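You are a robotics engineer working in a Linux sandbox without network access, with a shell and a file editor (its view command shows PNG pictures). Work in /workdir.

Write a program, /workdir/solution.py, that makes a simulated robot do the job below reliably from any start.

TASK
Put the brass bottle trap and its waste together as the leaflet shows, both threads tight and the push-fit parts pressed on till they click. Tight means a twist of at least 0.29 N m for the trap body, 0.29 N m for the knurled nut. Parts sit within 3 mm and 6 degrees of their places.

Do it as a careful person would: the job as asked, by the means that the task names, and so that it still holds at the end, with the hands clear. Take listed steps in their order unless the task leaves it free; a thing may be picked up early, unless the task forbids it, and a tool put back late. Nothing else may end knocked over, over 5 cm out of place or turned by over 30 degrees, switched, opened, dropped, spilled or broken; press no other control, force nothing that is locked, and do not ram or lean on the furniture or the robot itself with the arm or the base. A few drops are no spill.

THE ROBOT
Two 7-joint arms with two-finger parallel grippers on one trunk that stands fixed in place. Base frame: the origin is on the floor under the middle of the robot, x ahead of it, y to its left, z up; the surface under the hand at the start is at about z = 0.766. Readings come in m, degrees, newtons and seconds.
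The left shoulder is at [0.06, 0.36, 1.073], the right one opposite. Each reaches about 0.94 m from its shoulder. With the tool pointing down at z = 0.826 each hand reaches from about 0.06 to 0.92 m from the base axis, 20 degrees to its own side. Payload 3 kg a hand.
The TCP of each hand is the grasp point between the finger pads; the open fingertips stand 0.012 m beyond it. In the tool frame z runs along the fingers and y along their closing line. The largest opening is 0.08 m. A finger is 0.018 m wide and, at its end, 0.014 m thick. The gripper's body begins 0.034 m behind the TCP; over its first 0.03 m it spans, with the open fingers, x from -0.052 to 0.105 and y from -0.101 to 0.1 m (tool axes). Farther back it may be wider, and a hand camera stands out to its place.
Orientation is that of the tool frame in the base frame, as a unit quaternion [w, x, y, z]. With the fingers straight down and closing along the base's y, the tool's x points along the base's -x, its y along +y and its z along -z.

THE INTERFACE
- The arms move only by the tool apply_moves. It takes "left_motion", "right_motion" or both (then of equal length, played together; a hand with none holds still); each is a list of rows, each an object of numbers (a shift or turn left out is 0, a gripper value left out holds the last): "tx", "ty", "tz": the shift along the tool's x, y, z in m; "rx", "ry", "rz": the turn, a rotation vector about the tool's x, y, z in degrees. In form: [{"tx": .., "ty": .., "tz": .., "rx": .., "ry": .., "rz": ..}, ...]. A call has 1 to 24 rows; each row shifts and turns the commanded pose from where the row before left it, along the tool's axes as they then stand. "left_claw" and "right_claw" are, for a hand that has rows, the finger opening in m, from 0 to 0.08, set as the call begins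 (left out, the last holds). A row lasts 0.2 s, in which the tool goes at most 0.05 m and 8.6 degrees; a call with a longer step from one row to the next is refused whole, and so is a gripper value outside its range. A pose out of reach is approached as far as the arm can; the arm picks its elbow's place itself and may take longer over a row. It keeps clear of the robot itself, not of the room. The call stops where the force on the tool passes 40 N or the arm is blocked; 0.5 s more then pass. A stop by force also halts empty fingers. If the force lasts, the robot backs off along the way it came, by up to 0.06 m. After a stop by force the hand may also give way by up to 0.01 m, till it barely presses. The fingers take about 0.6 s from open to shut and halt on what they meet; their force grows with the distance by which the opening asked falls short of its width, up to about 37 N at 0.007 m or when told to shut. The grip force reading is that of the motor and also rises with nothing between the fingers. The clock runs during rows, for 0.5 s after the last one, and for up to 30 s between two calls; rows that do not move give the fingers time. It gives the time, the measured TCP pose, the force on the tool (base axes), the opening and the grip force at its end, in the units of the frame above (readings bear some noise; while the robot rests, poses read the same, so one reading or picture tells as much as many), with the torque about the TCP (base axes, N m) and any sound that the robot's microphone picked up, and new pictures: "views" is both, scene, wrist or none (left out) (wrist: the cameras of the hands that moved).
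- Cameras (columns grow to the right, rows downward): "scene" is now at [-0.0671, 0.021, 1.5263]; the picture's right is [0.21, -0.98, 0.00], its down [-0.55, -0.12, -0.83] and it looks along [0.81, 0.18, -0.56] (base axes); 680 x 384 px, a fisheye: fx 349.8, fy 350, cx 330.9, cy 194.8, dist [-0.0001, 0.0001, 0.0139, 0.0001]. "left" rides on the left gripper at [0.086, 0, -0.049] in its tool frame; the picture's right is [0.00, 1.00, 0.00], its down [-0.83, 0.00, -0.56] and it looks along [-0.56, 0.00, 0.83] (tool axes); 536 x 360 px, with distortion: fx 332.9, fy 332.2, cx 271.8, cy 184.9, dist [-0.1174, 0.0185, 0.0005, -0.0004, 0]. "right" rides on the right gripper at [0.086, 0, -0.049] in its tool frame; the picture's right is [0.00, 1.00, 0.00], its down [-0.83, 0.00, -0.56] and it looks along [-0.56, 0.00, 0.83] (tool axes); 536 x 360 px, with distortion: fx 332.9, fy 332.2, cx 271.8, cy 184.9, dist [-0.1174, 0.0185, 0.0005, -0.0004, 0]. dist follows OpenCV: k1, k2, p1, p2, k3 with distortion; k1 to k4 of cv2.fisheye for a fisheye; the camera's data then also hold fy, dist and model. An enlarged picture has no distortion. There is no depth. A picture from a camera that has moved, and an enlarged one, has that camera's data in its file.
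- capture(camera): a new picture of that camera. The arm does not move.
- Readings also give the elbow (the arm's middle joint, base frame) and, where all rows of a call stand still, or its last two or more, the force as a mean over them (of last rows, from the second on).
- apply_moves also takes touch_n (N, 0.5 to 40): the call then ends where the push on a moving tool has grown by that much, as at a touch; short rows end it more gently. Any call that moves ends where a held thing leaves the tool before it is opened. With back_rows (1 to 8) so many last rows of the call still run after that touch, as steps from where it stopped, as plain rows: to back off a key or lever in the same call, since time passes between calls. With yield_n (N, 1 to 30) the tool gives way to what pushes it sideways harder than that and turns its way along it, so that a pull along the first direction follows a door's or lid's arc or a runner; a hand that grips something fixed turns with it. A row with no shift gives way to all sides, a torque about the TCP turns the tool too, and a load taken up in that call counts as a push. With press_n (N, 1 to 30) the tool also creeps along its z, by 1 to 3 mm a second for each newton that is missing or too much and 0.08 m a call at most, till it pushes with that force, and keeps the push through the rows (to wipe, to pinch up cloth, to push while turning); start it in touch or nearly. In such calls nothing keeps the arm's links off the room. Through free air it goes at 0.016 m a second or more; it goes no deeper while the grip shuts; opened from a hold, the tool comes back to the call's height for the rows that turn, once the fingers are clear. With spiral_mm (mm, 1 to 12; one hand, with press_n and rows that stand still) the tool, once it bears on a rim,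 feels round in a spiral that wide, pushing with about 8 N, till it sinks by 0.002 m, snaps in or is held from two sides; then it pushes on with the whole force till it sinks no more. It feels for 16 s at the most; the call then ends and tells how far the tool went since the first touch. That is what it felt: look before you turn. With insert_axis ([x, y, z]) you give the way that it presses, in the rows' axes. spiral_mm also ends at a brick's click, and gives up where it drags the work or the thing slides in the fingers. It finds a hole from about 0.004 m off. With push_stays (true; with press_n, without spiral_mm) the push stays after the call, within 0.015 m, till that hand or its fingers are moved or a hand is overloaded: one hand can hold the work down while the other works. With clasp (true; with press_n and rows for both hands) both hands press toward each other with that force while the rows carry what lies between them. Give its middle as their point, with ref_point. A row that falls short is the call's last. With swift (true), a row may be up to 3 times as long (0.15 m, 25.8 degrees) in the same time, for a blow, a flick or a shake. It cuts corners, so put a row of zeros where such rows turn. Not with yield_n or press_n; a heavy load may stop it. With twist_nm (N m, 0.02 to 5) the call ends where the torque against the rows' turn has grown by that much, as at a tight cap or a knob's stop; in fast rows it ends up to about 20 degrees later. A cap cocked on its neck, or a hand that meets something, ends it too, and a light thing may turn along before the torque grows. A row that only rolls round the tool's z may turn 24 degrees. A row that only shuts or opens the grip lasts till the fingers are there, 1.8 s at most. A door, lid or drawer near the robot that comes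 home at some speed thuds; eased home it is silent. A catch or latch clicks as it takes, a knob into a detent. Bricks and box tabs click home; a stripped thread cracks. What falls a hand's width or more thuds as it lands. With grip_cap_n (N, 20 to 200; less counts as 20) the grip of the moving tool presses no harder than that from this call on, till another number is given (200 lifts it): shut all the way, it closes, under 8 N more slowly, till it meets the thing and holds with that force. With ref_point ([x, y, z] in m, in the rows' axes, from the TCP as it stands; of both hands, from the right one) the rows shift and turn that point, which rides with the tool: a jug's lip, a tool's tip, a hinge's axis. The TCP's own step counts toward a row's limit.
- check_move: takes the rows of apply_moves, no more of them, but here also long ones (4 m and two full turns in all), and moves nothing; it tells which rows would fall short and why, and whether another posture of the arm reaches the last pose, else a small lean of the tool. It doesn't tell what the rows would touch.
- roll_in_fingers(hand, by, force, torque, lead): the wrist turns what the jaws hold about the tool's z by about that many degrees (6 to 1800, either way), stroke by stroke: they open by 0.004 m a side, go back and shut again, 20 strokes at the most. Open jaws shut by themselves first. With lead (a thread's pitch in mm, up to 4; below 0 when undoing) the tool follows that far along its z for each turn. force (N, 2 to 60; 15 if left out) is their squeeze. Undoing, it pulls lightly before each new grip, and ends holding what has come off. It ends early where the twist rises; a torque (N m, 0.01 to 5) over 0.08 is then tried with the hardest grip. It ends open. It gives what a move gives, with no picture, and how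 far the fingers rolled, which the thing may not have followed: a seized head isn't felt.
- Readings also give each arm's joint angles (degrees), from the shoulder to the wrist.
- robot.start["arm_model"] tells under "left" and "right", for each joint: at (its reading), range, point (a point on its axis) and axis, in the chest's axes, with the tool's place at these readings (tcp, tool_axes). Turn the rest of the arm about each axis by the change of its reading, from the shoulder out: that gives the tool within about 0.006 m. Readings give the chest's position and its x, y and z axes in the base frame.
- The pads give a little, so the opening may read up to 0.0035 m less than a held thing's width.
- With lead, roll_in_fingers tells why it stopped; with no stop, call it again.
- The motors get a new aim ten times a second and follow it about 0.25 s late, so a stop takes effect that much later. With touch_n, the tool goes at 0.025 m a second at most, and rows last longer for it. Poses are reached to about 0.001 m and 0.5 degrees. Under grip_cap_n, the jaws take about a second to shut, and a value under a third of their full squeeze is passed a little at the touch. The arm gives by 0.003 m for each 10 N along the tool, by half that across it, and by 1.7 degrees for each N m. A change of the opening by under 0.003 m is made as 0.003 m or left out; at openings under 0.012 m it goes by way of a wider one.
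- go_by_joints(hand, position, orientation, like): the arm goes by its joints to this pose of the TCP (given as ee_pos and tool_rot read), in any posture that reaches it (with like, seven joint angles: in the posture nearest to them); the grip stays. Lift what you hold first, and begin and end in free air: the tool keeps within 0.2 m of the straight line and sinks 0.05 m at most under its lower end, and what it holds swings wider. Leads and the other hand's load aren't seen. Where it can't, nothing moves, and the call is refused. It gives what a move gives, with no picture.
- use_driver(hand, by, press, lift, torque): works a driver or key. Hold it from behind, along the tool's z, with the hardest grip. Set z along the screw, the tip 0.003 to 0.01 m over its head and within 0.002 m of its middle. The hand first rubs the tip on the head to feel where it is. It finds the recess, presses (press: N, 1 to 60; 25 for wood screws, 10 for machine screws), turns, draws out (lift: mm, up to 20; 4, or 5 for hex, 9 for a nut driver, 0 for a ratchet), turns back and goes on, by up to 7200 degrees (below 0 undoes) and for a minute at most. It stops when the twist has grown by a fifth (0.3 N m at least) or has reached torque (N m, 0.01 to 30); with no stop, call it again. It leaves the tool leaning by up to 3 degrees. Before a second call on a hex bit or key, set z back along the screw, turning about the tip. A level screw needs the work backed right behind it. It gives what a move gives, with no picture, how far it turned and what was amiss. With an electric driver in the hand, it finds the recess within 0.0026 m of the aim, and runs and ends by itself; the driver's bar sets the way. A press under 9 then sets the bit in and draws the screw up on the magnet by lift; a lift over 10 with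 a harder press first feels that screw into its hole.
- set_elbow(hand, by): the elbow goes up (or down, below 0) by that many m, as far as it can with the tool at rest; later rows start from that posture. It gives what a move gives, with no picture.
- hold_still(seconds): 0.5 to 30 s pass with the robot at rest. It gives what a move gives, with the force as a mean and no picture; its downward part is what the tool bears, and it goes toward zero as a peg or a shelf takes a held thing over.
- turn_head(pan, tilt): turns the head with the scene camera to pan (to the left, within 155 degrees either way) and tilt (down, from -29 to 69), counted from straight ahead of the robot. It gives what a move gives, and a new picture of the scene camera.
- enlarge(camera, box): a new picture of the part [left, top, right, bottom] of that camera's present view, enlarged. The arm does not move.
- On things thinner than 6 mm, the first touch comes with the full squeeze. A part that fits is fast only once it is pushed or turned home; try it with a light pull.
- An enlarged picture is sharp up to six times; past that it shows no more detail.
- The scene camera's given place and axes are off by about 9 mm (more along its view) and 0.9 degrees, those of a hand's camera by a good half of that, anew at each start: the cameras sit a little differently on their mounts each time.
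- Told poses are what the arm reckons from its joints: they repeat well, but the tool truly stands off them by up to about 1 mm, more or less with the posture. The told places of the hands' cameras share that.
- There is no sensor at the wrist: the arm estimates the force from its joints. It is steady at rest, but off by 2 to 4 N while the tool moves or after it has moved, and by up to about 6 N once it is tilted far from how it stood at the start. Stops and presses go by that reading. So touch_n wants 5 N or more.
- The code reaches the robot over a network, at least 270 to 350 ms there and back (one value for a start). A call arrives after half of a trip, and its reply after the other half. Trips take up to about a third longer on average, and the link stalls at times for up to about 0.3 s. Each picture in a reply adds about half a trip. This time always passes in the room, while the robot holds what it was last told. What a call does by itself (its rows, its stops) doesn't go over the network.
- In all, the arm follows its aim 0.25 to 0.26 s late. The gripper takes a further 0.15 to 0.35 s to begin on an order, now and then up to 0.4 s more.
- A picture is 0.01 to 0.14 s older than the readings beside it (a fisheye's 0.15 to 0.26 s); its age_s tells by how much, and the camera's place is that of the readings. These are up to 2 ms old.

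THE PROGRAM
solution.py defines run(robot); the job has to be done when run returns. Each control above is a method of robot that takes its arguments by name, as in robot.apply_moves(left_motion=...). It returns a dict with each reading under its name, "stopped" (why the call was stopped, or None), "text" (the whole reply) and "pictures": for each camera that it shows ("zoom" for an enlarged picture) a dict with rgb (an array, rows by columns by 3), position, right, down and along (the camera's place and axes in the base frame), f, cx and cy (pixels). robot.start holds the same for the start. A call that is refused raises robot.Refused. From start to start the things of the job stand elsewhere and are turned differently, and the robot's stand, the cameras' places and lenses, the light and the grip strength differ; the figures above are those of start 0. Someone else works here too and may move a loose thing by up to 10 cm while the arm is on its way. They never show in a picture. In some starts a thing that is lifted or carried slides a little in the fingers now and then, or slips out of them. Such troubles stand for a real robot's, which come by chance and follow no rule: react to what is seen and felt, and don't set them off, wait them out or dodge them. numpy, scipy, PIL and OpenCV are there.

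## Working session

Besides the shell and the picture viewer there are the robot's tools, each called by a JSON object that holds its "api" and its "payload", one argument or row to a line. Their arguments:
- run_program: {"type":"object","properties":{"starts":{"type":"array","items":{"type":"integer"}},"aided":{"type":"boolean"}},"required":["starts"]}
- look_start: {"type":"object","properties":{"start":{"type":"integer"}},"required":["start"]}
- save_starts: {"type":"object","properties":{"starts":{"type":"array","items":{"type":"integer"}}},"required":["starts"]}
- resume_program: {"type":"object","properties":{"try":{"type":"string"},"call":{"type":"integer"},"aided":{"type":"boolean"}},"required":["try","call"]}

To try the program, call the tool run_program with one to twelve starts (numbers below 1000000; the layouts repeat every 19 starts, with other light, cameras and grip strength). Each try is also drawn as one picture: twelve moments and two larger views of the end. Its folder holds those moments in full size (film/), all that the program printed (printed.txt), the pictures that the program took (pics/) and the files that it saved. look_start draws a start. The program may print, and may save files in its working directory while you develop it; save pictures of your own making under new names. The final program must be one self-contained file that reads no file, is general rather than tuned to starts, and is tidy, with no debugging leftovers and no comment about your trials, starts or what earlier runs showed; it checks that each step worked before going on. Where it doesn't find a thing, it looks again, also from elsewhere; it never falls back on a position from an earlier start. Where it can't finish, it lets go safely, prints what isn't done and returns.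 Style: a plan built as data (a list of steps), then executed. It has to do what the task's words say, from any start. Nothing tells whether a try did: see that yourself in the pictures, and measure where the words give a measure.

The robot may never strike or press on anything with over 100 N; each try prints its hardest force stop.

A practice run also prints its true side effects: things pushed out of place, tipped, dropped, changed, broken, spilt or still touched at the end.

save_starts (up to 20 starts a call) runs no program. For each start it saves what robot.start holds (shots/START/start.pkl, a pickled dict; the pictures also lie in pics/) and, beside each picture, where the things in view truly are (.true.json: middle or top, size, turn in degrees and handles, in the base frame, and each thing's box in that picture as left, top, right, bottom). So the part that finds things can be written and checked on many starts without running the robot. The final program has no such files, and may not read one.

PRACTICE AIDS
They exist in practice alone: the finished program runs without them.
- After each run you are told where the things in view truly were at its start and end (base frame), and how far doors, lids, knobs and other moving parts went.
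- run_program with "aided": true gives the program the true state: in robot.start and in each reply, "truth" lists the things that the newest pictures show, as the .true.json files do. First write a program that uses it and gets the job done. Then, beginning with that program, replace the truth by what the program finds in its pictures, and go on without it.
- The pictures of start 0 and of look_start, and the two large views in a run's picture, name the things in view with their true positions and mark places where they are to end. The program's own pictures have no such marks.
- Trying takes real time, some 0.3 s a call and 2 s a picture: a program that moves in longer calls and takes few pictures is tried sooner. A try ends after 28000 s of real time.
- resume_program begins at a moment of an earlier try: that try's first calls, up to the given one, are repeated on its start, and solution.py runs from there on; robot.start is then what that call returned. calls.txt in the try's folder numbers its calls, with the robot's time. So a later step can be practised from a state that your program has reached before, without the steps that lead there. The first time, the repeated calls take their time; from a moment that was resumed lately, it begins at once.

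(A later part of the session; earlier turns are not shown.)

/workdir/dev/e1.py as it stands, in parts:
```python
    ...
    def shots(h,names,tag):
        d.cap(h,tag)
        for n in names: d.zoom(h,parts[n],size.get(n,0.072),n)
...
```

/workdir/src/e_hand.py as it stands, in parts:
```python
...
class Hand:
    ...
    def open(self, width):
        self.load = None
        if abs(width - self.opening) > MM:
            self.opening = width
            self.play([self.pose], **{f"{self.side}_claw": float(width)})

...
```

```bash
cd /workdir; cat src/g_fit.py src/h_screw.py src/i_plan.py
```

```text
def grip_on(part, pose, ground, yaw, tilt):
    """The tool's pose in the part's frame for a grip, or None if the pads would not get hold."""
    dip = FINGERTIP * np.cos(np.radians(tilt)) + 0.009 * abs(np.sin(np.radians(tilt)))
    grip = tool_pose(Z * max(part.pinch * MM, part.tips * MM + dip), yaw, tilt) @ shift(-Y * part.wall * MM)
    down = -(pose @ grip)[2, 2]
    if down < 0.5:
        return None
    tips = apply(pose @ grip, np.array([[-0.009, 0, FINGERTIP], [0.009, 0, FINGERTIP]]))
    grip = grip @ shift(-Z * max(0, ground + 1.2 * MM - tips[:, 2].min()) / down)
    contact = apply(inverse(grip), Z * part.pinch * MM)
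    return grip if abs(contact[0]) < 0.007 and contact[2] < 0.011 else None


class Fitter(Bench):
    """Putting the parts on the trap."""

    def __init__(self, robot):
        super().__init__(robot)
        self.origin = None
        self.failed_grips = []

    def put_on(self, step):
        part, room = step.part, self.room
        if part not in room.loose and part not in room.fitted and self.origin is not None:
            self.inspect(step)
        if part not in room.fitted:
            self.take(step)
            self.insert(step)
        self.settle(step)
        self.origin, self.failed_grips = None, []

    def placings(self, step, held):
        """The ways to bring a held part down on the trap."""
        headings = YAWS if step.heading is None else [step.heading]
        return [Option(0, [self.room.on_axis(height, heading) @ inverse(held)
                           for height in (step.mouth + 35, step.mouth + 3, step.release)])
                for heading in headings]

    def plan_grip(self, step):
        """Choose the hand and the grip with which the part can be both taken and put on."""
        part, room = step.part, self.room
        pose = room.loose[part]
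        ground = room.ground(part.middle(pose))[2]
        best, limit = None, np.inf
        for tilt in (0,) if part.wall else (0, 15, -15, 30, -30, 45, -45, 60, -60, 68, -68, 78, -78, 90, -90):
            grips = [grip_on(part, pose, ground, yaw, tilt) for yaw in YAWS]
            tools = [pose @ grip for grip in grips if grip is not None]
            options = [Option((tilt / 45) ** 2 / 2 + ((180 - lean_of(tool)) / 40) ** 2 + 20 * tool[2, 1] ** 2
                              + sum(abs(tool[:3, 1] @ other[:3, 1]) > 0.85 for other in self.failed_grips),
                              [tool @ shift(-Z * 0.08), tool @ shift(-Z * 0.03), tool, shift(Z * 0.04) @ tool])
                       for tool in tools]
            for hand in sorted(self.hands, key=lambda hand: hand is not self.hand):
                extra = 0 if hand is self.hand else 0.2
                taking = best_option(room, hand.arm, options, hand_balls(opening_for(part, 14)),
                                     (part, *room.fitted) if ground + 0.03 < pose[2, 3] else (part,), limit - extra)
                if taking is None:
                    continue
                grip = inverse(pose) @ taking.path[2]
                placing = best_option(room, hand.arm, self.placings(replace(step, heading=None), inverse(grip)),
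                                      hand_balls(opening_for(part, 10)), room.fitted, limit - extra - taking.cost)
                if placing:
                    best, limit = (hand, taking, grip), taking.cost + placing.cost + extra
        if best is None:
            raise Trouble("there is no way to grip it")
        self.hand = best[0]
        return best[1:]

    def close_in(self, step):
        """Bring the open hand up to the part, looking at it from afar and from near. Gives the grip."""
        part, room = step.part, self.room
        for _ in range(6):
            if part not in room.loose:
                self.find(part)
            taking, grip = self.plan_grip(step)
            self.travel(taking)
            hand, pose = self.hand, room.loose[part]
            hand.open(opening_for(part, 14))
            seen = self.examine(part)
            if seen is None or not agree(part, pose, seen, 0.015):
                continue
            pose, tool = seen, seen @ grip
            hand.glide(tool @ shift(-Z * (0.026 + max(0, part.highest(pose) - tool[2, 3]))))
            seen = self.examine(part)
            if seen is not None and agree(part, pose, seen, 0.004):
                return grip
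            hand.glide(tool @ shift(-Z * 0.08))
        raise Trouble("it is never where it was seen")

    def take(self, step):
        part, room = step.part, self.room
        grip = self.close_in(step)
        hand, tool = self.hand, room.loose[part] @ grip
        self.failed_grips.append(tool)
        near = tool @ shift(-Z * np.linalg.norm((hand.pose - tool)[:3, 3]))
        hand.glide(near)
        hand.feel(tool, 7, 0.004)
        if np.linalg.norm((hand.measured - tool)[:3, 3]) > 0.003:
            hand.glide(near)
            raise Trouble("the fingers met something on their way down")
        width = hand.shut(20 if part.wall else 200) / MM
        if not part.width - 3.8 < width < part.width + 2:
            hand.open(opening_for(part, 14))
            hand.glide(near)
            raise Trouble(f"the fingers shut to {width:.1f} mm")
        self.origin = room.loose.pop(part)
        hand.load = part, inverse(grip)
        hand.glide(shift(Z * 0.03) @ hand.pose, 0.015)

    def line_up(self, step):
        """Hold the part over the trap, and measure both. Gives its pose at height 0 on the axis."""
        part, room, hand = step.part, self.room, self.hand
        for _ in range(3):
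            held = hand.load[1]
            self.travel(self.choose(self.placings(step, held), opening_for(part, 10), room.fitted, [hand]))
            tool, mouth = hand.measured, room.on_axis(step.mouth)[:3, 3]
            pose = tool @ held
            view = hand.look((part.middle(pose) + mouth) / 2, part.shape.reach + 0.035)
            lever, blockers = part.middle(pose) - tool[:3, 3], hand.solids()[:6]
            likely = level(0.003) + [swing(tool[:3, axis], 3, lever) for axis in (0, 1)]
            possible = [slide(np.cross(Z, tool[:3, 1]), 0.008), slide(Z, 0.01), swing(tool[:3, 1], 20, lever)]
            hit = fit(view, part, pose, likely, blockers)
            slid = fit(view, part, pose, possible, blockers)[1]
            score, seen = better(hit, fit(view, part, slid, likely + [slide(Z, 0.002)], blockers))
            if score > 0.35:
                hand.load = part, inverse(tool) @ seen
            if not self.locate_trap(view, step.onto):
                raise Trouble(f"the {step.onto.name} is not seen under it")
            if lean_of(hand.pose @ hand.load[1]) < 6:
                return heading_of(apply(inverse(room.kit) @ hand.pose @ hand.load[1], np.array([X, -X])).T @ [1, -1])
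        raise Trouble("it keeps shifting in the fingers")

    def insert(self, step):
        """Lower the held part onto the trap and let go of it."""
        part, room, hand = step.part, self.room, self.hand
        for attempt in range(3):
            heading = self.line_up(step)
            held = hand.load[1]
            over, down = (room.on_axis(height, heading) @ inverse(held)
                          for height in (step.mouth + 3, step.release - 3))
            hand.glide(over, 0.015)
            hand.feel(down, 6 if part.wall else 8, 0.001 if part.wall else 0.002)
            if attempt and not part.wall and room.height_of(hand.measured @ held) > step.mouth - 2.5:
                hand.play([hand.pose] * 3, press_n=10, spiral_mm=3, insert_axis=(hand.pose[:3, :3].T @ -Z).tolist())
                down = shift(Z * (down - hand.pose)[2, 3]) @ hand.pose
                hand.feel(down, 8)
            if part.wall or room.height_of(hand.measured @ held) < step.mouth - 2.5:
                break
            hand.glide(over)
        else:
            raise Trouble("it does not go on")
        if step.click:
            hand.sounds.clear()
            hand.glide(shift(-Z * 0.006) @ down, MM, touch_n=18)
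        hand.open(opening_for(part, 9))
        room.fitted[part] = shift(Z * step.rest * MM) @ turn(Z * heading)
        hand.glide(hand.pose @ shift(-Z * 0.06), 0.02)

    def inspect(self, step):
        """Look at a part on the trap from above, and note how it sits. Gives its pose, or None."""
        part, room = step.part, self.room
        seat = room.kit @ room.fitted[part] if part in room.fitted else room.on_axis(step.rest)
        top = apply(seat, Z * part.shape.height)
        centre, radius = (part.middle(seat) + top) / 2, part.shape.reach + 0.03
        camera = self.hand.measured @ self.hand.mount
        way = apply(inverse(camera), centre)
        if unit(way)[2] > 0.9 and way[2] < 0.23 and camera[2, 3] > top[2] + 0.03:
            view = self.hand.look(centre, radius)
        else:
            view = self.look_down_on(room.on_axis(max(step.mouth, room.height_of(shift(top))))[:3, 3], radius + 0.02)
        room.fitted[part] = inverse(room.kit) @ seat
        self.locate_trap(view, step.onto)
        seat = room.kit @ room.fitted.pop(part)
        blockers = self.hand.solids() + room.stack()
        turning = [swing(Z, 12)] if part.extra else []
        hit = fit(view, part, seat, [slide(Z, 0.0015)] + level(0.0005) + turning, blockers)
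        starts = [shift(Z * rise * MM) @ seat @ turn(lean, part.shape.centre)
                  for rise in np.arange(3, step.mouth - step.rest + 8, 8)
                  for lean in (0 * X, *(20 * circle(1, 0.8)))]
        blur = blurs_for(view, part, centre)[0]
        rough = [search(view, part, pose, [slide(Z, 0.004)] + leaning(8), blur, blockers) for pose in starts]
        for _, pose in sorted(rough, key=lambda hit: -hit[0])[:3]:
            hit = better(hit, fit(view, part, pose, [slide(Z, 0.002)] + level(0.002) + leaning(5), blockers))
        score, pose = hit
        skin = apply(pose, part.shape.skin(0.004))
        skin = skin[view.shows(skin) & unhidden(view, skin, part.solids(pose) + blockers)]
        if score < 0.4 or view.share(view.coloured(part.colour), skin) < 0.4:
            return None
        room.fitted[part] = shift(Z * step.rest * MM) @ turn(Z * heading_of((inverse(room.kit) @ pose)[:3, 0]))
        return pose

    def settle(self, step):
        """Check that the part sits in its place and has clicked; press it down till it has."""
        part, room = step.part, self.room
        for presses in range(4):
            pose = self.inspect(step)
            if pose is None:
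                raise Trouble("it is not seen on the trap")
            seated = abs(room.height_of(pose) - step.rest) < 2 and lean_of(pose) < 3.5
            clicked = any("snap" in sound or "click" in sound for hand in self.hands for sound in hand.sounds)
            if seated and (clicked or not step.click or presses):
                return
            if presses < 3:
                self.press(step, pose, presses)
        del room.fitted[part]
        room.loose[part] = pose
        raise Trouble("it does not go down to its seat")

    def press(self, step, pose, presses):
        """Press a part on the trap down with the fingertips, one of them on its higher side."""
        part, room = step.part, self.room
        opening, ledge = part.ledge[0] * MM, step.rest + part.ledge[1]
        top = max(ledge, room.height_of(shift(Z * part.highest(pose)))) + 6
        high_side = heading_of(room.kit[:3, :3].T @ pose[:3, 2]) + 90 * presses
        options = []
        for yaw, tilt in itertools.product(YAWS, (0, 15, -15, -62, -75)):
            tool = tool_pose(0 * Z, yaw, tilt) @ shift([-0.009 * np.sign(tilt), 0, -FINGERTIP])
            above, down = room.on_axis(top) @ tool, room.on_axis(ledge + 1) @ tool
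            options.append(Option((tilt / 20) ** 2 ** 0.5 + 2 * abs(np.cos(np.radians(yaw - high_side))),
                                  [above @ shift(-Z * 0.04), above, down]))
        option = self.choose(options, opening, room.fitted)
        self.travel(option)
        hand, kit = self.hand, room.kit
        hand.open(opening)
        self.locate_trap(hand.look(part.middle(pose), part.shape.reach + 0.03), step.onto)
        away, above, down = (room.kit @ inverse(kit) @ tool for tool in option.path)
        hand.glide(above, 0.02)
        hand.glide(shift(-Z * 0.014) @ down, MM, touch_n=31 if step.click else 12)
        hand.glide(above, 0.02)
        hand.glide(away @ shift(-Z * 0.02))

    def recover(self):
        """After trouble: put down what is held where it came from, and clear the hand."""
        hand = self.hand
        if hand.load:
            part, held = hand.load
            tool = self.origin @ inverse(held)
            options = [Option(0, [shift(Z * 0.04) @ tool, shift(Z * 0.002) @ tool])]
            self.travel(self.choose(options, opening_for(part, 9), hands=[hand]))
            hand.feel(shift(-Z * 0.003) @ tool, 7)
            hand.open(opening_for(part, 9))
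            self.room.loose[part] = self.origin
            hand.glide(hand.pose @ shift(-Z * 0.06))


def opening_for(part, play):
    return min(0.08, (part.width + play) * MM)


def agree(part, one, other, distance):
    return np.linalg.norm(part.middle(one) - part.middle(other)) < distance and one[:3, 2] @ other[:3, 2] > 0.98


PITCH = 2.0
TURNS = 3
TIGHT = 0.47


class Plumber(Fitter):
    """Screwing the threaded parts tight."""

    def __init__(self, robot):
        super().__init__(robot)
        self.turned = {}

    def screw_tight(self, step):
        part, room = step.part, self.room
        self.turned.setdefault(part, 0.0)
        tool, span = self.take_up_strokes(step)
        hand, roll = self.hand, lean_of(tool) > 179

        def at(angle, turned):
            """The tool at an angle along its stroke, when the part has been turned so far."""
            height = part.seat + PITCH * max(0, TURNS - turned / 360)
            return room.on_axis(height, -angle) @ tool

        def sweep(first, last, per_row, driving, **guard):
            angles = np.linspace(first, last, int(abs(last - first) / per_row) + 2)[1:]
            return hand.play([at(angle, self.turned[part] + driving * (angle - first)) for angle in angles], **guard)

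        angle, twist = 0.0, 0.0
        for _ in range(60):
            if angle > span - 12:
                sweep(angle, 0, 22 if roll else 8.4, False)
                angle = 0.0
            if abs(hand.shut() / MM - part.width + 1) > 3:
                hand.open(opening_for(part, 10))
                raise Trouble("the fingers do not get hold of it")
            free = 360 * TURNS - 25 - self.turned[part]
            before = hand.measured
            if twist > 0.22:
                stopped = sweep(angle, angle + 1.5 + (TIGHT + 0.05 - twist) / 0.035, 2, True)
            elif free > 5:
                stopped = sweep(angle, min(span, angle + free), 12 if roll else 8.4, True, twist_nm=0.5)
            else:
                stopped = sweep(angle, span, 2.5, True, twist_nm=0.45)
            gained = -rotation_of(hand.measured @ inverse(before))[2]
            angle, self.turned[part] = angle + gained, self.turned[part] + gained
            if stopped or free <= 5 or twist > 0.22:
                twist = self.let_go_and_weigh(part)
            hand.open(opening_for(part, 10))
            if twist >= TIGHT:
                break
            if self.turned[part] > 360 * (TURNS + 2):
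                break
        hand.glide(hand.pose @ shift(-Z * 0.06), 0.02)
        self.check_thread(step, twist)

    def let_go_and_weigh(self, part):
        """The twist that the fingers hold: the drop in the torque as they open."""
        hand = self.hand
        hand.play([hand.pose] * 3)
        held = hand.reading("moment")[2]
        hand.open(opening_for(part, 10))
        hand.play([hand.pose] * 3)
        return held - hand.reading("moment")[2]

    def take_up_strokes(self, step):
        """Bring a hand round the part, at the beginning of the longest stroke that it can make.

        Gives the tool's pose there in the frame of the part, and the stroke's angle.
        """
        part, room = step.part, self.room
        options = []
        for span, tilt, yaw in itertools.product(step.strokes, step.tilts, YAWS):
            tool = tool_pose(Z * step.grip * MM, yaw, tilt)
            tool = shift(-0.004 * tool[:3, 2] * [1, 1, 0]) @ tool
            arc = [room.on_axis(part.seat, -angle) @ tool for angle in np.linspace(0, span, 7)]
            options.append(Option(250 / span + abs(tilt - step.tilts[0]) / 30, [arc[0] @ shift(-Z * 0.05), *arc]))
        option = self.choose(options, opening_for(part, 10), room.fitted)
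        self.travel(option)
        tool = inverse(room.on_axis(part.seat)) @ option.path[1]
        span = 6 * -rotation_of(option.path[2] @ inverse(option.path[1]))[2]
        self.hand.open(opening_for(part, 10))
        height = part.seat + PITCH * max(0, TURNS - self.turned[part] / 360)
        room.fitted[part] = shift(Z * (height * MM - room.fitted[part][2, 3])) @ room.fitted[part]
        self.locate_trap(self.hand.look(part.middle(room.pose_of(part)), part.shape.reach + 0.03), part)
        if self.hand.feel(room.on_axis(height) @ tool, 8, 0.005):
            self.hand.glide(option.path[0])
            raise Trouble("the fingers met something on their way in")
        return tool, span

    def check_thread(self, step, twist):
        part, room = step.part, self.room
        room.fitted[part] = shift(Z * part.seat * MM) @ turn(Z * (step.heading or 0))
        pose = self.inspect(PutOn(part, step.onto, part.seat + 8, part.seat, part.seat))
        if part not in room.fitted:
            room.fitted[part] = shift(Z * part.seat * MM) @ turn(Z * (step.heading or 0))
        if twist < TIGHT:
            raise Trouble(f"the twist is only {twist:.2f} N m")
        if pose is None or abs(room.height_of(pose) - part.seat) > 2:
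            raise Trouble("it is not screwed home")


# ---------------------------------------------------------------- the plan

@dataclass
class Prepare:
    words: str
    action: str

    def do(self, plumber):
        getattr(plumber, self.action)()


@dataclass
class PutOn:
    """Put a part on the trap. The heights are those of its foot over the board, in mm."""
    part: Part
    onto: Part
    mouth: float            # where it first meets the trap if it is off the axis
    release: float          # how far it is carried down
    rest: float             # where it comes to rest
    click: bool = False
    heading: float = None

    @property
    def words(self):
        return f"put the {self.part.name} on the {self.onto.name}" + " till it clicks" * self.click

    def do(self, plumber):
        plumber.put_on(self)


@dataclass
class Screw:
    """Screw a part tight, gripped so many mm over its foot, with one of the tilts and strokes."""
    part: Part
    onto: Part
    grip: float
    tilts: tuple
    strokes: tuple
    heading: float = None

    @property
    def words(self):
        return f"screw the {self.part.name} tight"

    def do(self, plumber):
        plumber.screw_tight(self)


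PLAN = [
    Prepare("find the bottle", "find_kit"),
    Prepare("measure the bottle's place", "measure_kit"),
    Prepare("find the parts", "find_parts"),
    PutOn(BLACK_SEAL, BOTTLE, mouth=83, release=81.5, rest=66),
    PutOn(BODY, BOTTLE, mouth=83, release=77, rest=77, heading=-80),
    Screw(BODY, BOTTLE, grip=66.5, tilts=(0,), strokes=(180, 140, 100), heading=-90),
    PutOn(TUBE, BODY, mouth=137, release=93, rest=93),
    PutOn(WASHER, TUBE, mouth=203, release=166, rest=137),
    PutOn(NUT, TUBE, mouth=187, release=164, rest=134),
    Screw(NUT, BODY, grip=13, tilts=(-62, -72, -82), strokes=(100, 80, 60)),
    PutOn(WASTE, TUBE, mouth=203, release=187, rest=187, click=True),
    PutOn(WHITE_SEAL, WASTE, mouth=237, release=235.5, rest=231),
    PutOn(FLANGE, WASTE, mouth=237, release=225, rest=225, click=True),
    PutOn(CATCHER, FLANGE, mouth=243, release=225, rest=225),
    PutOn(DOME, CATCHER, mouth=261, release=251, rest=251, click=True),
    Prepare("take the hands clear", "park_both"),
]
LOOSE_PARTS = [step.part for step in PLAN if isinstance(step, PutOn)]
TRIES = 5


def attempt(plumber, step):
    """Do a step, again if need be. Tells whether it worked."""
    for _ in range(TRIES):
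        try:
            step.do(plumber)
            return True
        except (Trouble, plumber.robot.Refused) as trouble:
            print(f"Trying to {step.words}: {trouble}")
        try:
            plumber.recover()
        except (Trouble, plumber.robot.Refused) as trouble:
            print(f"Putting it back: {trouble}")
    return False


def run(robot):
    plumber = Plumber(robot)
    for index, step in enumerate(PLAN):
        if not attempt(plumber, step):
            attempt(plumber, PLAN[-1])
            print("Not done:", "; ".join(step.words for step in PLAN[index:-1] or [step]))
            return
    print("The trap is put together.")
```

```bash
cd /workdir; ls dev runs; cat dev/mock.py
```

```text
dev:
boss.py
cal0.pkl
cal16.pkl
devlib.py
e1.py
e2.py
e3.py
e4.py
e5.py
kin.py
kin2.py
meas.py
meas2.py
mock.py
room.py
sheet.py
side.py
t_body.py
t_cal.py
t_col.py
t_kin.py
t_scan.py
top.py
vis0.py

runs:
002_start1
003_start0
004_start0
006_start0
007_start0
008_start0
009_start0
010_start0
011_start0
012_start0
013_start0
014_start0
014_start1
014_start2
014_start3
015_start0
015_start3
015_start4
015_start6
015_start7
015_start8
016_start0
016_start1
016_start10
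016_start12
016_start14
016_start2
016_start3
016_start5
016_start7
016_start9
"""crude local stand-in for the simulator: python3 mock.py START [move=PART] [slip=PART]"""
import sys,pickle,time,json
src=open('/workdir/solution.py').read()
exec(compile(src,'/workdir/solution.py','exec'),globals())
np.set_printoptions(precision=3,suppress=True,linewidth=200)
BB={(0,2):(.583,.125),(1,4,10):(.583,.075),(3,):(.583,-.025),(5,11):(.683,.025),(6,12):(.683,.125),(7,13,16):(.583,.025),(8,14,17):(.633,.075),(9,15,18):(.683,.075)}
HOME={BLACK_SEAL:(-.055,.135),WASHER:(.022,.145),BODY:(.1,.1645),TUBE:(.175,.11),CATCHER:(.035,-.115),NUT:(.037,-.19),WASTE:(-.05,-.125),WHITE_SEAL:(-.05,-.215),FLANGE:(-.05,-.305),DOME:(.037,-.28)}
COL={'brass':(200,150,50),'blue':(40,80,170),'white':(235,235,235),'dark':(45,45,45)}
class Mock:
    class Refused(Exception): pass
    def __init__(s,n,opts):
        s.start=st=pickle.load(open(f'/workdir/shots/{n}/start.pkl','rb'));s.B=np.r_[[v for k,v in BB.items() if n%19 in k][0],.775];s.opts=opts
        s.P={p:shift(s.B+[*xy,p.pedestal*MM])@turn(Z*-90) for p,xy in HOME.items()};s.P[BOTTLE]=shift(s.B)
        if n%19==1: s.P[CATCHER]=shift([.432,.1,.766])@CATCHER.resting(108,float(opts.get('h',178)))
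        if n%19==2: s.P[TUBE]=shift([.428,.088,.766])@TUBE.resting(90,float(opts.get('h',0)))
        if 'dome31' in opts: s.P[DOME]=shift(s.B+[.035,-.27,0])@DOME.resting(31,float(opts['dome31']))
        s.H={h:Hand(s,h) for h in('left','right')};s.pose={h:s.H[h].measured for h in s.H};s.q={h:s.H[h].joints for h in s.H};s.w={h:.08 for h in s.H};s.held={h:None for h in s.H}
        s.head=camera_pose(st['pictures']['scene']);s.t=0;s.n=0;s.on=set();s.turned={BODY:0,NUT:0};s.M=0;s.rng=np.random.default_rng(n)
        s.err={c:shift(s.rng.normal(0,.003,3))@turn(s.rng.normal(0,.3,3)) for c in('left','right','scene')}
        s.room=Room(shift(s.B));s.worst=1
    def reply(s,stop=None,text=''):
        r=dict(stopped=stop,text=text,clock=s.t,pictures={});s.n+=1
        for h in s.H:
            r.update({h+'_ee_pos':s.pose[h][:3,3].round(4).tolist(),h+'_tool_rot':np.roll(Rotation.from_matrix(s.pose[h][:3,:3]).as_quat(),1).tolist(),h+'_gripper_width':s.w[h],h+'_joint angles':s.q[h].tolist(),h+'_moment':[0,0,s.M],h+'_wrist_force':[0,0,0],h+'_grip_force':0})
        return r
    def pic(s,T,**k): return dict(position=T[:3,3],right=T[:3,0],down=T[:3,1],along=T[:3,2],**k)
    def turn_head(s,pan,tilt):
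        s.head=shift([-.077,0,1.503])@turn(Z*pan)@turn(Y*tilt)@np.array([[0,0,1,0],[-1,0,0,0],[0,-1,0,0],[0,0,0,1.]]);r=s.reply();r['pictures']['scene']=s.pic(s.head);s.t+=2;return r
    def enlarge(s,camera,box):
        L=s.start['pictures'][camera];T=s.head if camera=='scene' else s.pose[camera]@s.H[camera].mount
        c=np.array([(u,v) for u in(box[0],box[2]) for v in(box[1],box[3])],float);d=np.array([[box[0]-L['cx'],box[1]-L['cy']],[box[2]-L['cx'],box[3]-L['cy']]])/L['f']
        if camera=='scene': d=np.tan(d)
        W=L['rgb'].shape[1];f=W/(d[1]-d[0]).max();size=((d[1]-d[0])*f).astype(int);cc=-d[0]*f;C=inverse(T@s.err[camera]);im=np.full((size[1]*2,size[0]*2,3),170,np.uint8)
        def px(P): l=apply(C,P);return (2*(cc+f*l[...,:2]/np.maximum(l[...,2:],.01))+.5)*8,l
        def top(b,col): cv2.fillConvexPoly(im,px(s.B+np.array([[b.low[0],b.low[1],b.high[2]],[b.low[0],b.high[1],b.high[2]],b.high,[b.high[0],b.low[1],b.high[2]]]))[0].clip(-1e6,1e6).astype(np.int32),col,shift=3)
        top(BOARD,(190,150,105));top(STAND,(70,70,72));Q=[]
        for p,T_ in s.P.items():
            for sh,pose in p.solids(T_):
                if sh is STAND: continue
                sec=[a+(b-a)*i/k for a,b in zip(sh.section,np.roll(sh.section,-1,0)) for k in[int(np.linalg.norm(b-a)/.004)+1] for i in range(k)];sec=np.array(sec+sec[:1]);an=np.linspace(0,2*np.pi,41)
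                G=apply(pose,np.stack([sec[:,:1]*np.cos(an),sec[:,:1]*np.sin(an),sec[:,1:]+0*an],-1));q=np.stack([G[:-1,:-1],G[:-1,1:],G[1:,1:],G[1:,:-1]],2).reshape(-1,4,3)
                nn=unit(np.cross(q[:,2]-q[:,0],q[:,3]-q[:,1])+1e-15);u,l=px(q);ok=(l[...,2].min(1)>.02)&((nn*(T[:3,3]-q[:,0])).sum(1)>0)
                Q+=[(-np.linalg.norm(l[i].mean(0)),u[i],np.array(COL[p.colour])*(.72+.28*nn[i]@unit(np.array([-.3,.2,1])))*(.5+.5*(nn[i,2]>.5))**.6) for i in np.nonzero(ok)[0]]
        for _,u,col in sorted(Q,key=lambda a:a[0]): cv2.fillConvexPoly(im,u.clip(-1e6,1e6).astype(np.int32),col.tolist(),shift=3)
        im=cv2.resize(im,tuple(size),interpolation=cv2.INTER_AREA);im=(im*[1,.97,.9]+s.rng.normal(0,1,im.shape)).clip(0,255).astype(np.uint8)
        s.t+=.5;s.n+=1;return dict(pictures={'zoom':s.pic(T,rgb=im,f=f,cx=cc[0],cy=cc[1])})
    def check(s,h,what):
        s.room.loose={p:T for p,T in s.P.items() if not(s.held[h] and p is s.held[h][0]) and p is not BOTTLE}
        g=s.room.hand_clearance(s.pose[h][None],hand_balls(s.w[h]),list(s.P))[0];a=s.room.clearance(s.H[h].arm.balls(s.q[h][None]),Arm.RADII)[0]
        if min(g+.0035,a+.005)<0 or s.H[h].arm.play(s.q[h])<4: print('  !! %s hand %.1f arm %.1f play %.0f'%(what,g*1e3,a*1e3,s.H[h].arm.play(s.q[h])),s.pose[h][:3,3]-s.B)
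    def go_by_joints(s,hand,position,orientation,like):
        h=hand;T=shift(position);T[:3,:3]=Rotation.from_quat(np.roll(orientation,-1)).as_matrix();s.pose[h]=T;q,ok=s.H[h].arm.solve(T[None],np.array([like]),10);assert ok[0];s.q[h]=q[0];s.t+=3.2;s.carry(h);s.check(h,'gj');return s.reply(s.slip(h))
    def carry(s,h):
        if s.held[h]: s.P[s.held[h][0]]=s.pose[h]@s.held[h][1]
    def slip(s,h):
        if s.held[h] and s.opts.get('slip')==s.held[h][0].name and s.pose[h][2,3]>.9:
            p=s.held[h][0];del s.opts['slip'];s.held[h]=None;s.w[h]=0;s.P[p]=shift(s.B+[-.16,-.1,-.009])@p.resting((p.rests+(0,))[0],float(s.opts.get('h',40)));return 'the held thing left the tool'
        if s.held[h] and s.opts.get('slide')==s.held[h][0].name and s.pose[h][2,3]>.9:
            del s.opts['slide'];s.held[h]=(s.held[h][0],shift([.002,0,.003])@turn(Y*9)@s.held[h][1]);s.carry(h)
    def apply_moves(s,**k):
        h='left' if 'left_motion' in k else 'right';rows=k[h+'_motion'];assert 0<len(rows)<25;text='';stop=None;s.t+=.9
        if h+'_claw' in k:
            w=k[h+'_claw'];s.t+=.6;s.M=0
            if s.held[h] and w>0:
                p=s.held[h][0];s.held[h]=None;T=s.P[p];off=np.linalg.norm((T[:3,3]-s.B)[:2])
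                if off<.01 and p not in s.on:
                    print('  mock: released',p.name,'off %.2f lean %.1f z %.1f'%(off*1e3,lean_of(T),(T[2,3]-.775)*1e3));s.on.add(p);text='heard: snap'
                    rest=[t.rest for t in PLAN if isinstance(t,PutOn) and t.part is p][0];s.P[p]=shift(s.B+Z*rest*MM)@turn(Z*heading_of(T[:3,0]))
                    if s.opts.get('cock')==p.name: s.P[p]=shift(Z*.009)@s.P[p]@turn(Y*-12);s.cocked=(p,rest)
            s.w[h]=w
            if w==0:
                for p,T in s.P.items():
                    l=apply(inverse(T),s.pose[h][:3,3]);r=np.hypot(*l[:2])
                    if p.width and abs(r-p.wall*MM)<.009 and -.002<l[2]-p.pinch*MM<.013 and not(p in s.on and p not in s.turned):
                        s.w[h]=p.width*MM-.0007;rel=inverse(s.pose[h])@T;dy=apply(rel,Z*p.pinch*MM)[1]-p.wall*MM
                        s.held[h]=(p,shift(-Y*dy*(p not in s.on))@rel)
                        if p not in s.on: print('  mock: gripped',p.name,h,'dy %.2f'%(dy*1e3),'tool lean %.0f'%(180-lean_of(s.pose[h])),'q',s.q[h].round())
        for r in rows:
            v=np.array([r[a] for a in ROW]);roll=abs(v[3:5]).max()<.01
            if np.linalg.norm(v[:3])>.05 or np.linalg.norm(v[3:])>(24 if roll else 8.6): raise s.Refused('row too long %s'%v)
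            T=s.pose[h]@shift(v[:3])@turn(v[3:]);s.t+=.2;tip=apply(T,Z*.012)-s.B
            if 'touch_n' in k:
                lack=0
                if len(s.on)==0 and np.hypot(*tip[:2])<.03: lack=.083-tip[2]
                if s.held[h] and np.hypot(*((T@s.held[h][1])[:2,3]-s.B[:2]))<.01:
                    st=[t for t in PLAN if isinstance(t,PutOn) and t.part is s.held[h][0]][0];lack=(st.release if st.part.wall else st.rest)*MM+.775-(T@s.held[h][1])[2,3]
                if not s.held[h] and s.w[h]<.05 and k['touch_n']>11:
                    if hasattr(s,'cocked'): s.P[s.cocked[0]]=shift(s.B+Z*s.cocked[1]*MM)
                    lack=max([p.highest(s.P[p]) for p in s.on if p is not TUBE],default=0)-.775-tip[2]
                if lack>0 and T[2,3]<s.pose[h][2,3]: T=shift(Z*lack)@T;stop="as was asked; row's line"
            if s.held[h] and s.held[h][0] in s.on and s.held[h][0] in s.turned:
                p=s.held[h][0];d=-rotation_of(T@inverse(s.pose[h]))[2];s.turned[p]+=d;s.M=max(0,.18+.035*(s.turned[p]-1080))
                s.P[p]=shift(-Z*d*.002/360)@s.P[p]@turn(-Z*d)
                if s.M>k.get('twist_nm',9): stop='the torque grew by the amount asked'
                s.pose[h]=T
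            else: s.pose[h]=T;s.carry(h)
            q,ok=s.H[h].arm.solve(T[None],s.q[h][None],5);s.q[h]=q[0]
            if not ok[0]: print('  !! out of reach',T[:3,3])
            if s.t>9: s.check(h,'row')
            m=s.opts.get('move')
            for p in s.P:
                if p.name==m and np.linalg.norm(p.middle(s.P[p])-T[:3,3])<.07: s.P[p]=shift([-.035,.03,0]-Z*p.pedestal*MM)@s.P[p];del s.opts['move'];print('  mock: moved')
            stop=stop or s.slip(h)
            if stop: break
        return s.reply(stop,text)
if __name__=='__main__':
    m=Mock(int(sys.argv[1]),dict(a.replace('_',' ').split('=') for a in sys.argv[2:]));t0=time.time()
    _a=attempt
    def attempt(p,step):
        r=_a(p,step);print('%-50s'%step.words,r,'sim %.0f calls %d cpu %.0f'%(m.t,m.n,time.time()-t0),'kit',(p.room.kit[:3,3]-m.B)*1e3 if p.room else '',flush=True);return r
    run(m);print(m.turned)if 0 else print('turned',list(m.turned.values()),'body heading',heading_of(m.P[BODY][:3,0]))
```

```bash
cd /workdir; grep -rhi "heard" runs/016_start*/printed.txt runs/016_start*/*.txt 2>/dev/null | cut -c1-200 | sed 's/[0-9.]\+/N/g' | sort | uniq -c | sort -rn | head -8; ls runs/016_start0; grep -rhoi "stop[a-z]*[:=] .\{0,200\}" runs/01[56]_start*/*.txt | sed 's/[0-9.]\+/N/g' | cut -c1-220| sort | uniq -c | sort -rn | head -20; cat dev/devlib.py | head -80
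```

```text
      4 open r N [N, -N, N] e [-N, N, N] [N, N, -N] F [-N, -N, N] M [N, -N, -N] w N  ['heard: thud']
      4 open r N [N, -N, N] e [-N, N, N] [N, -N, N] F [-N, -N, N] M [-N, -N, N] w N  ['heard: thud']
      4 open r N [N, -N, N] e [-N, N, N] [-N, -N, N] F [-N, -N, -N] M [N, N, -N] w N  ['heard: thud']
      2 push r N [N, N, N] e [N, N, N] [N, -N, N] F [-N, N, N] M [-N, N, -N] w N  ['heard: snap']
      2 push r N [N, N, N] e [N, -N, N] [-N, -N, N] F [-N, -N, -N] M [-N, -N, N] w N row N (right hand): the force on the tool changed by as much as was ask
      2 open r N [N, N, N] e [N, N, N] [-N, N, N] F [-N, -N, N] M [N, -N, -N] w N  ['heard: thud']
      2 open r N [N, N, N] e [-N, -N, N] [N, N, N] F [-N, -N, -N] M [N, -N, N] w N  ['heard: thud']
      2 open r N [N, -N, N] e [N, N, -N] [N, -N, N] F [N, N, -N] M [-N, N, -N] w N  ['heard: thud']
calls.txt
film
film.png
pics
printed.txt
shots.pkl
solution.py
      2 stopped: the jaws are shut, and hold nothing']
      2 stopped: the jaws are shut, and hold nothing
import numpy as np, pickle, cv2
from scipy.spatial.transform import Rotation as Rot
def Rq(q): return Rot.from_quat([q[1],q[2],q[3],q[0]]).as_matrix()
DOWN=Rq([0,0,1,0])
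def ori(yaw=0,tilt=0):
    return Rot.from_euler('z',yaw,degrees=True).as_matrix()@Rot.from_euler('y',-tilt,degrees=True).as_matrix()@DOWN
def project(pic,P):
    P=np.atleast_2d(P)-pic['position']
    x,y,z=P@pic['right'],P@pic['down'],P@pic['along']
    x,y=x/z,y/z
    if pic.get('model')=='radial':
        k1,k2,p1,p2,k3=pic['dist'];r2=x*x+y*y;g=1+k1*r2+k2*r2**2+k3*r2**3
        x,y=x*g+2*p1*x*y+p2*(r2+2*x*x),y*g+p1*(r2+2*y*y)+2*p2*x*y
    elif pic.get('model')=='fisheye':
        r=np.hypot(x,y)+1e-12;t=np.arctan(r);k=pic['dist']
        g=t*(1+k[0]*t**2+k[1]*t**4+k[2]*t**6+k[3]*t**8)/r;x,y=x*g,y*g
    return np.c_[pic['cx']+pic['f']*x,pic['cy']+pic.get('fy',pic['f'])*y]
class Dev:
    def __init__(s,robot):
        s.r=robot;s.st=robot.start;s.shots=[];s.full={}
        s.cmd={h:(np.array(s.st[h+'_ee_pos']),Rq(s.st[h+'_tool_rot'])) for h in('left','right')}
    def pose(s,h): return np.array(s.st[h+'_ee_pos']),Rq(s.st[h+'_tool_rot'])
    def brief(s,h,tag=''):
        st=s.st
        extra=[l for l in st['text'].split('\n') if not l.startswith(('left_','right_','clock','chest','head','left joints allow','right joints allow','stops so far','stopped in'))]
        print(tag,h,'t',st['clock'],'p',st[h+'_ee_pos'],'q',st[h+'_tool_rot'],'F',st[h+'_wrist_force'],'M',st[h+'_moment'],'w',st[h+'_gripper_width'],st[h+'_grip_force'],'stop',st['stopped'],extra)
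    def mv(s,h,p,R=None,step=0.04,claw=None,tag='',still=0,**kw):
        p0,R0=s.pose(h)
        if R is None: R=R0
        p=np.array(p,float)
        rv=Rot.from_matrix(R0.T@R).as_rotvec()
        n=int(max(np.linalg.norm(p-p0)/step,np.degrees(np.linalg.norm(rv))/8))+1
        rows=[];Rc=R0
        for i in range(n):
            t=Rc.T@(p-p0)/n; r=np.degrees(rv/n)
            rows.append(dict(tx=t[0],ty=t[1],tz=t[2],rx=r[0],ry=r[1],rz=r[2]))
            Rc=Rc@Rot.from_rotvec(rv/n).as_matrix()
        rows+=[dict(tx=0)]*still
        if claw is not None: kw[h+'_claw']=claw
        for i in range(0,len(rows),24):
            s.st=s.r.apply_moves(**{h+'_motion':rows[i:i+24]},**kw)
            if s.st['stopped']: break
        s.brief(h,tag)
        return s.st
    def rows(s,h,rows,claw=None,tag='',**kw):
        if claw is not None: kw[h+'_claw']=claw
        s.st=s.r.apply_moves(**{h+'_motion':rows},**kw); s.brief(h,tag); return s.st
    def keep(s,r,cam,key,tag):
        pic=dict(r['pictures'][key]);pic['cam']=cam;pic['tag']=tag
        st=r if 'left_ee_pos' in r else s.st
        if cam!='scene':
            pic['tp']=np.array(st[cam+'_ee_pos']);pic['tq']=st[cam+'_tool_rot'];pic['w']=st[cam+'_gripper_width'];pic['joints']=st[cam+'_joint angles']
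        pic['truth']=r.get('truth')
        s.shots.append(pic);return pic
    def cap(s,cam,tag=''):
        s.full[cam]=s.keep(s.r.capture(camera=cam),cam,cam,tag);return s.full[cam]
    def zoom(s,cam,P,size,tag=''):
        pic=s.full[cam];u,v=project(pic,P)[0];d=np.linalg.norm(np.array(P)-pic['position'])
        h=size/2*pic['f']/d;H,W=pic['rgb'].shape[:2]
        box=[max(0,u-h),max(0,v-h),min(W,u+h),min(H,v+h)]
        if box[2]-box[0]<10 or box[3]-box[1]<10: print('not in view',tag);return
        return s.keep(s.r.enlarge(camera=cam,box=[int(round(b)) for b in box]),cam,'zoom',tag)
    def aim(s,h,P,dist,yaw,tilt,up=0):
        R=ori(yaw,tilt);al=R@np.array([-0.5616,0,0.8274]);dn=R@np.array([-0.8274,0,-0.5616])
        c=np.array(P)-dist*(al*np.cos(np.radians(up))-dn*np.sin(np.radians(up)))
        return s.mv(h,c-R@np.array([0.086,0,-0.049]),R)
    def save(s,name='shots.pkl'): pickle.dump(s.shots,open(name,'wb'))
```

```bash
cd /workdir; cat runs/01[3-6]_start*/printed.txt | grep -o "row [0-9]* (.*\|leant.*\|stopped:.*" | sed 's/[0-9.]\+/N/g' | cut -c1-330| sort | uniq -c | sort -rn | head -14; cat dev/boss.py | head -40; head -c 1200 runs/016_start0/calls.txt
```

```text
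     30 row N (left hand): the force on the tool changed by as much as was asked; the  
     17 row N (right hand): the force on the tool changed by as much as was asked; the commanded pose now lies on the row's line, as far along as the tool got []
     12 row N (left hand): the force on the tool changed by as much as was asked; the commanded pose now lies on the row's line, as far along as the tool got []
     11 row N (right hand): the force on the tool changed by as much as was asked; the 
      6 row N (left hand): the force on the tool changed by as much as was asked; the c 
      5 row N (left hand): the torque grew by the amount asked; the commanded pose is  
      4 row N (right hand): the held thing left the tool; the commanded pose is now the 
      3 row N (right hand): the force on the tool changed by as much as was asked; the  
      3 row N (left hand): the torque grew by the amount asked; the commanded pose is now the measured one []
      3 leant on something, up to N N']
      2 stopped: the jaws are shut, and hold nothing']
      2 stopped: the jaws are shut, and hold nothing
      2 row N (row N: the arm would meet the other arm; short by N m and N degrees)']
      2 row N (right hand): the held thing left the tool; the commanded pose is now the measured one []
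from side import *
for n,ii in (('black',(32,38,43)),('blue',(33,39)),('white',(1,8,15))):
    tot=0;rs=np.arange(12,23,0.1);zs=np.arange(-1,6,0.1)
    ri={'black':22.3,'blue':16.2,'white':20.1}[n]
    rs=rs[(rs<ri-0.3)&(rs>ri-3.5)]
    for i in ii:
        pic=corr(S[i],cal[S[i]['cam']]);o=org(n);G=grad(pic);C=pic['position']-o
        a=np.arctan2(C[1],C[0])+np.radians(np.linspace(130,230,60) if i in(43,15) else np.linspace(80,280,60))
        M=np.zeros((len(zs),len(rs)))
        for k,z in enumerate(zs):
            for j,r in enumerate(rs):
                P=o+1e-3*np.c_[r*np.cos(a),r*np.sin(a),0*a+z];u=project(pic,P);t=project(pic,P+1e-4*np.c_[-np.sin(a),np.cos(a),0*a])-u;t/=np.linalg.norm(t,axis=1)[:,None]
                g=cv2.remap(G,u[None,:,0].astype(np.float32),u[None,:,1].astype(np.float32),1)[0];M[k,j]=np.sqrt(abs(g[:,0]*t[:,1]**2-2*g[:,1]*t[:,0]*t[:,1]+g[:,2]*t[:,0]**2)).mean()
        tot=tot+M/M.max()
    k,j=np.unravel_index(tot.argmax(),tot.shape);print(n,'boss r',rs[j].round(1),'z',zs[k].round(1),tot.max())
1 2.5 s apply_moves
2 5.9 s apply_moves
3 7.4 s turn_head
4 7.9 s enlarge
5 8.4 s enlarge
6 9.0 s enlarge
7 9.5 s enlarge
8 13.5 s apply_moves
9 13.8 s enlarge
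10 18.0 s apply_moves
11 18.3 s enlarge
12 21.1 s apply_moves
13 21.4 s enlarge
14 23.2 s apply_moves
15 23.6 s enlarge
16 25.7 s apply_moves
17 28.7 s apply_moves
18 29.9 s apply_moves
19 32.3 s apply_moves
20 33.8 s apply_moves
21 34.1 s enlarge
22 36.3 s apply_moves
23 40.0 s apply_moves
24 42.6 s apply_moves
25 44.3 s apply_moves
26 46.1 s apply_moves
27 47.3 s apply_moves
28 47.7 s enlarge
29 49.3 s apply_moves
30 52.3 s apply_moves
31 54.2 s apply_moves
32 55.7 s apply_moves
33 56.0 s enlarge
34 58.0 s apply_moves
35 59.2 s apply_moves
36 59.6 s enlarge
37 61.0 s apply_moves
38 62.7 s apply_moves
39 64.1 s apply_moves
40 65.7 s apply_moves
41 66.1 s capture
```

```bash
cd /workdir; python3 - <<'E'
import pickle
S=pickle.load(open('runs/016_start0/shots.pkl','rb'))
print([(i,s['tag']) for i,s in enumerate(S)][:60])
for s in S:
    if s['truth']:
        for t in s['truth']: print(t)
        break
E
ls runs/016_start0/pics | head -5; ls runs/016_start0/film | head -3; tail -20 runs/016_start0/printed.txt | cut -c1-250
```

```text
[(0, 'head'), (1, 'survey'), (2, 'survey'), (3, 'survey'), (4, 'survey'), (5, 'cal'), (6, 'cal'), (7, 'cal'), (8, 'cal'), (9, 'black seal'), (10, 'hold black'), (11, 'after black seal'), (12, 'trap body')]
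{'name': 'black seal', 'centre': [0.528, 0.26, 0.785], 'size': [0.053, 0.053, 0.005], 'yaw': -90.0, 'tilt': 0, 'foot_top_z': [0.783, 0.788]}
{'name': 'inlet tube', 'centre': [0.758, 0.235, 0.83], 'size': [0.031, 0.031, 0.11], 'yaw': -90.0, 'tilt': 0, 'foot_top_z': [0.775, 0.885]}
{'name': 'blue washer', 'centre': [0.605, 0.27, 0.786], 'size': [0.039, 0.039, 0.007], 'yaw': -90.0, 'tilt': 0, 'foot_top_z': [0.783, 0.79]}
{'name': 'white seal', 'centre': [0.533, -0.09, 0.786], 'size': [0.057, 0.057, 0.006], 'yaw': -90.0, 'tilt': 0, 'foot_top_z': [0.783, 0.789]}
{'name': 'hair catcher', 'centre': [0.618, 0.01, 0.793], 'size': [0.026, 0.026, 0.036], 'yaw': -90.0, 'tilt': 0, 'foot_top_z': [0.775, 0.811]}
{'name': 'trap body', 'centre': [0.683, 0.274, 0.808], 'size': [0.084, 0.053, 0.066], 'yaw': -90.0, 'tilt': 0, 'foot_top_z': [0.775, 0.841]}
{'name': 'knurled nut', 'centre': [0.62, -0.065, 0.784], 'size': [0.049, 0.049, 0.019], 'yaw': -90.0, 'tilt': 0, 'foot_top_z': [0.775, 0.794]}
{'name': 'waste body', 'centre': [0.533, 0.0, 0.8], 'size': [0.057, 0.057, 0.05], 'yaw': -90.0, 'tilt': 0, 'foot_top_z': [0.775, 0.825]}
{'name': 'waste flange', 'centre': [0.533, -0.18, 0.784], 'size': [0.057, 0.057, 0.018], 'yaw': -90.0, 'tilt': 0, 'foot_top_z': [0.775, 0.793]}
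{'name': 'waste dome', 'centre': [0.62, -0.155, 0.783], 'size': [0.054, 0.054, 0.017], 'yaw': -90.0, 'tilt': 0, 'foot_top_z': [0.775, 0.792]}
{'name': 'wad of toilet paper', 'centre': [0.53, 0.388, 0.783], 'size': [0.052, 0.038, 0.037], 'yaw': 8.0, 'tilt': 9, 'foot_top_z': [0.761, 0.806]}
{'name': 'lid', 'centre': [0.6, 0.46, 0.814], 'size': [0.072, 0.072, 0.01], 'yaw': -90.0, 'tilt': 0, 'foot_top_z': [0.809, 0.819]}
{'name': 'toothbrush', 'centre': [0.52, 0.53, 0.774], 'size': [0.19, 0.015, 0.017], 'yaw': 92.0, 'tilt': 0, 'foot_top_z': [0.766, 0.783], 'handles': [[0.521, 0.492, 0.77]]}
{'name': 'face cream jar', 'centre': [0.6, 0.46, 0.791], 'size': [0.064, 0.064, 0.049], 'yaw': -90.0, 'tilt': 0, 'foot_top_z': [0.766, 0.815]}
{'name': 'wad of toilet paper', 'centre': [0.624, 0.378, 0.785], 'size': [0.047, 0.046, 0.04], 'yaw': 121.0, 'tilt': 19, 'foot_top_z': [0.758, 0.812]}
{'name': 'nail brush', 'centre': [0.62, 0.61, 0.783], 'size': [0.095, 0.036, 0.034], 'yaw': -100.0, 'tilt': 0, 'foot_top_z': [0.766, 0.8]}
000_left.json
000_left.png
000_right.json
000_right.png
000_scene.json
00_0s.png
01_6s.png
02_7s.png
 l 33.8 [0.5283, 0.2588, 0.8799] e [0.3, -0.9, -0.6] [-0.1, -0.0, 0.0] F [-0.5, 0.4, 0.4] M [-0.01, -0.08, 0.06] w 0.0155  
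 l 36.3 [0.5287, 0.2359, 0.8208] e [0.7, -0.2, 0.3] [-0.1, -0.0, 0.0] F [-0.7, -1.0, -1.1] M [0.06, -0.02, 0.08] w 0.0155  
down l 40.0 [0.5287, 0.2358, 0.7983] e [0.7, -0.3, 0.0] [0.0, 0.0, 0.0] F [1.1, -0.5, 0.2] M [0.08, 0.1, 0.08] w 0.0155 row 14 (left hand): the force on the tool changed by as much as was asked; the  
grip l 42.6 [0.5287, 0.2358, 0.7983] e [0.7, -0.3, 0.0] [-0.1, -0.0, 0.0] F [1.0, -0.6, 0.1] M [0.08, 0.08, 0.09] w 0.0049  
lift l 44.3 [0.5279, 0.2359, 0.9047] e [-0.1, -0.2, -0.3] [0.0, 0.1, -0.1] F [1.7, -2.0, -1.9] M [0.22, 0.2, -0.02] w 0.0049  
 l 46.1 [0.5841, 0.1004, 0.9047] e [0.4, -0.4, -0.3] [0.0, 0.0, 0.0] F [-0.1, -0.9, 0.3] M [0.11, -0.02, -0.06] w 0.0049  
 l 47.3 [0.5839, 0.1006, 0.9033] e [0.2, -0.2, 0.3] [-0.1, -0.0, 0.0] F [0.6, -1.9, 1.3] M [0.2, 0.03, -0.08] w 0.0049  
 l 49.3 [0.584, 0.1005, 0.8757] e [0.3, -0.3, -0.3] [-0.1, -0.0, 0.0] F [0.2, -2.2, 0.6] M [0.24, -0.08, 0.04] w 0.0049  
neck l 52.3 [0.5842, 0.1004, 0.8701] e [0.5, -0.4, 0.0] [-0.1, -0.0, 0.0] F [-0.2, -1.8, 1.0] M [0.21, -0.09, 0.03] w 0.0049 row 11 (left hand): the force on the tool changed by as much as was asked; the  
open l 54.2 [0.5842, 0.1004, 0.8701] e [0.5, -0.4, 0.0] [-0.1, -0.0, 0.0] F [0.1, -1.7, 0.9] M [0.17, -0.07, 0.03] w 0.0139  
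 l 55.7 [0.5838, 0.1006, 0.9406] e [0.1, -0.2, 0.5] [-0.1, -0.0, -0.1] F [-1.5, -0.5, -2.1] M [0.12, -0.17, 0.06] w 0.0139  
TRUTH [('black seal', [0.583, 0.125, 0.851], -92.0, 14, [0.839, 0.862])]
 l 58.0 [0.6838, 0.2896, 0.9399] e [0.8, 0.4, -0.2] [-0.2, 0.1, 0.1] F [0.1, -2.8, 0.6] M [0.25, 0.01, -0.05] w 0.0604  
 l 59.2 [0.6827, 0.2893, 0.9213] e [-0.3, 0.1, -0.2] [0.0, 0.0, 0.2] F [0.5, -0.3, 1.0] M [0.04, 0.08, 0.04] w 0.0604  
 l 61.0 [0.6832, 0.2892, 0.8621] e [0.2, 0.0, 0.6] [0.0, 0.0, 0.2] F [-1.5, -0.6, -0.8] M [0.02, -0.17, -0.04] w 0.0604  
down l 62.7 [0.6834, 0.2894, 0.8532] e [0.4, 0.2, 0.0] [-0.1, -0.0, 0.2] F [-0.4, 1.2, 0.7] M [-0.12, -0.04, -0.03] w 0.0604 row 4 (left hand): the force on the tool changed by as much as was asked; the c 
grip l 64.1 [0.6833, 0.2893, 0.8532] e [0.3, 0.1, 0.0] [0.0, 0.1, 0.2] F [0.1, 0.6, 0.5] M [-0.08, -0.01, -0.03] w 0.0  
lift l 65.7 [0.6828, 0.2891, 0.9542] e [-0.2, -0.1, -0.8] [0.0, 0.0, 0.2] F [0.9, -1.5, -0.4] M [0.14, -0.02, 0.02] w 0.0  
TRUTH [('trap body', [0.664, 0.25, 0.808], -91.0, 0, [0.775, 0.841])]
lost trap body
```

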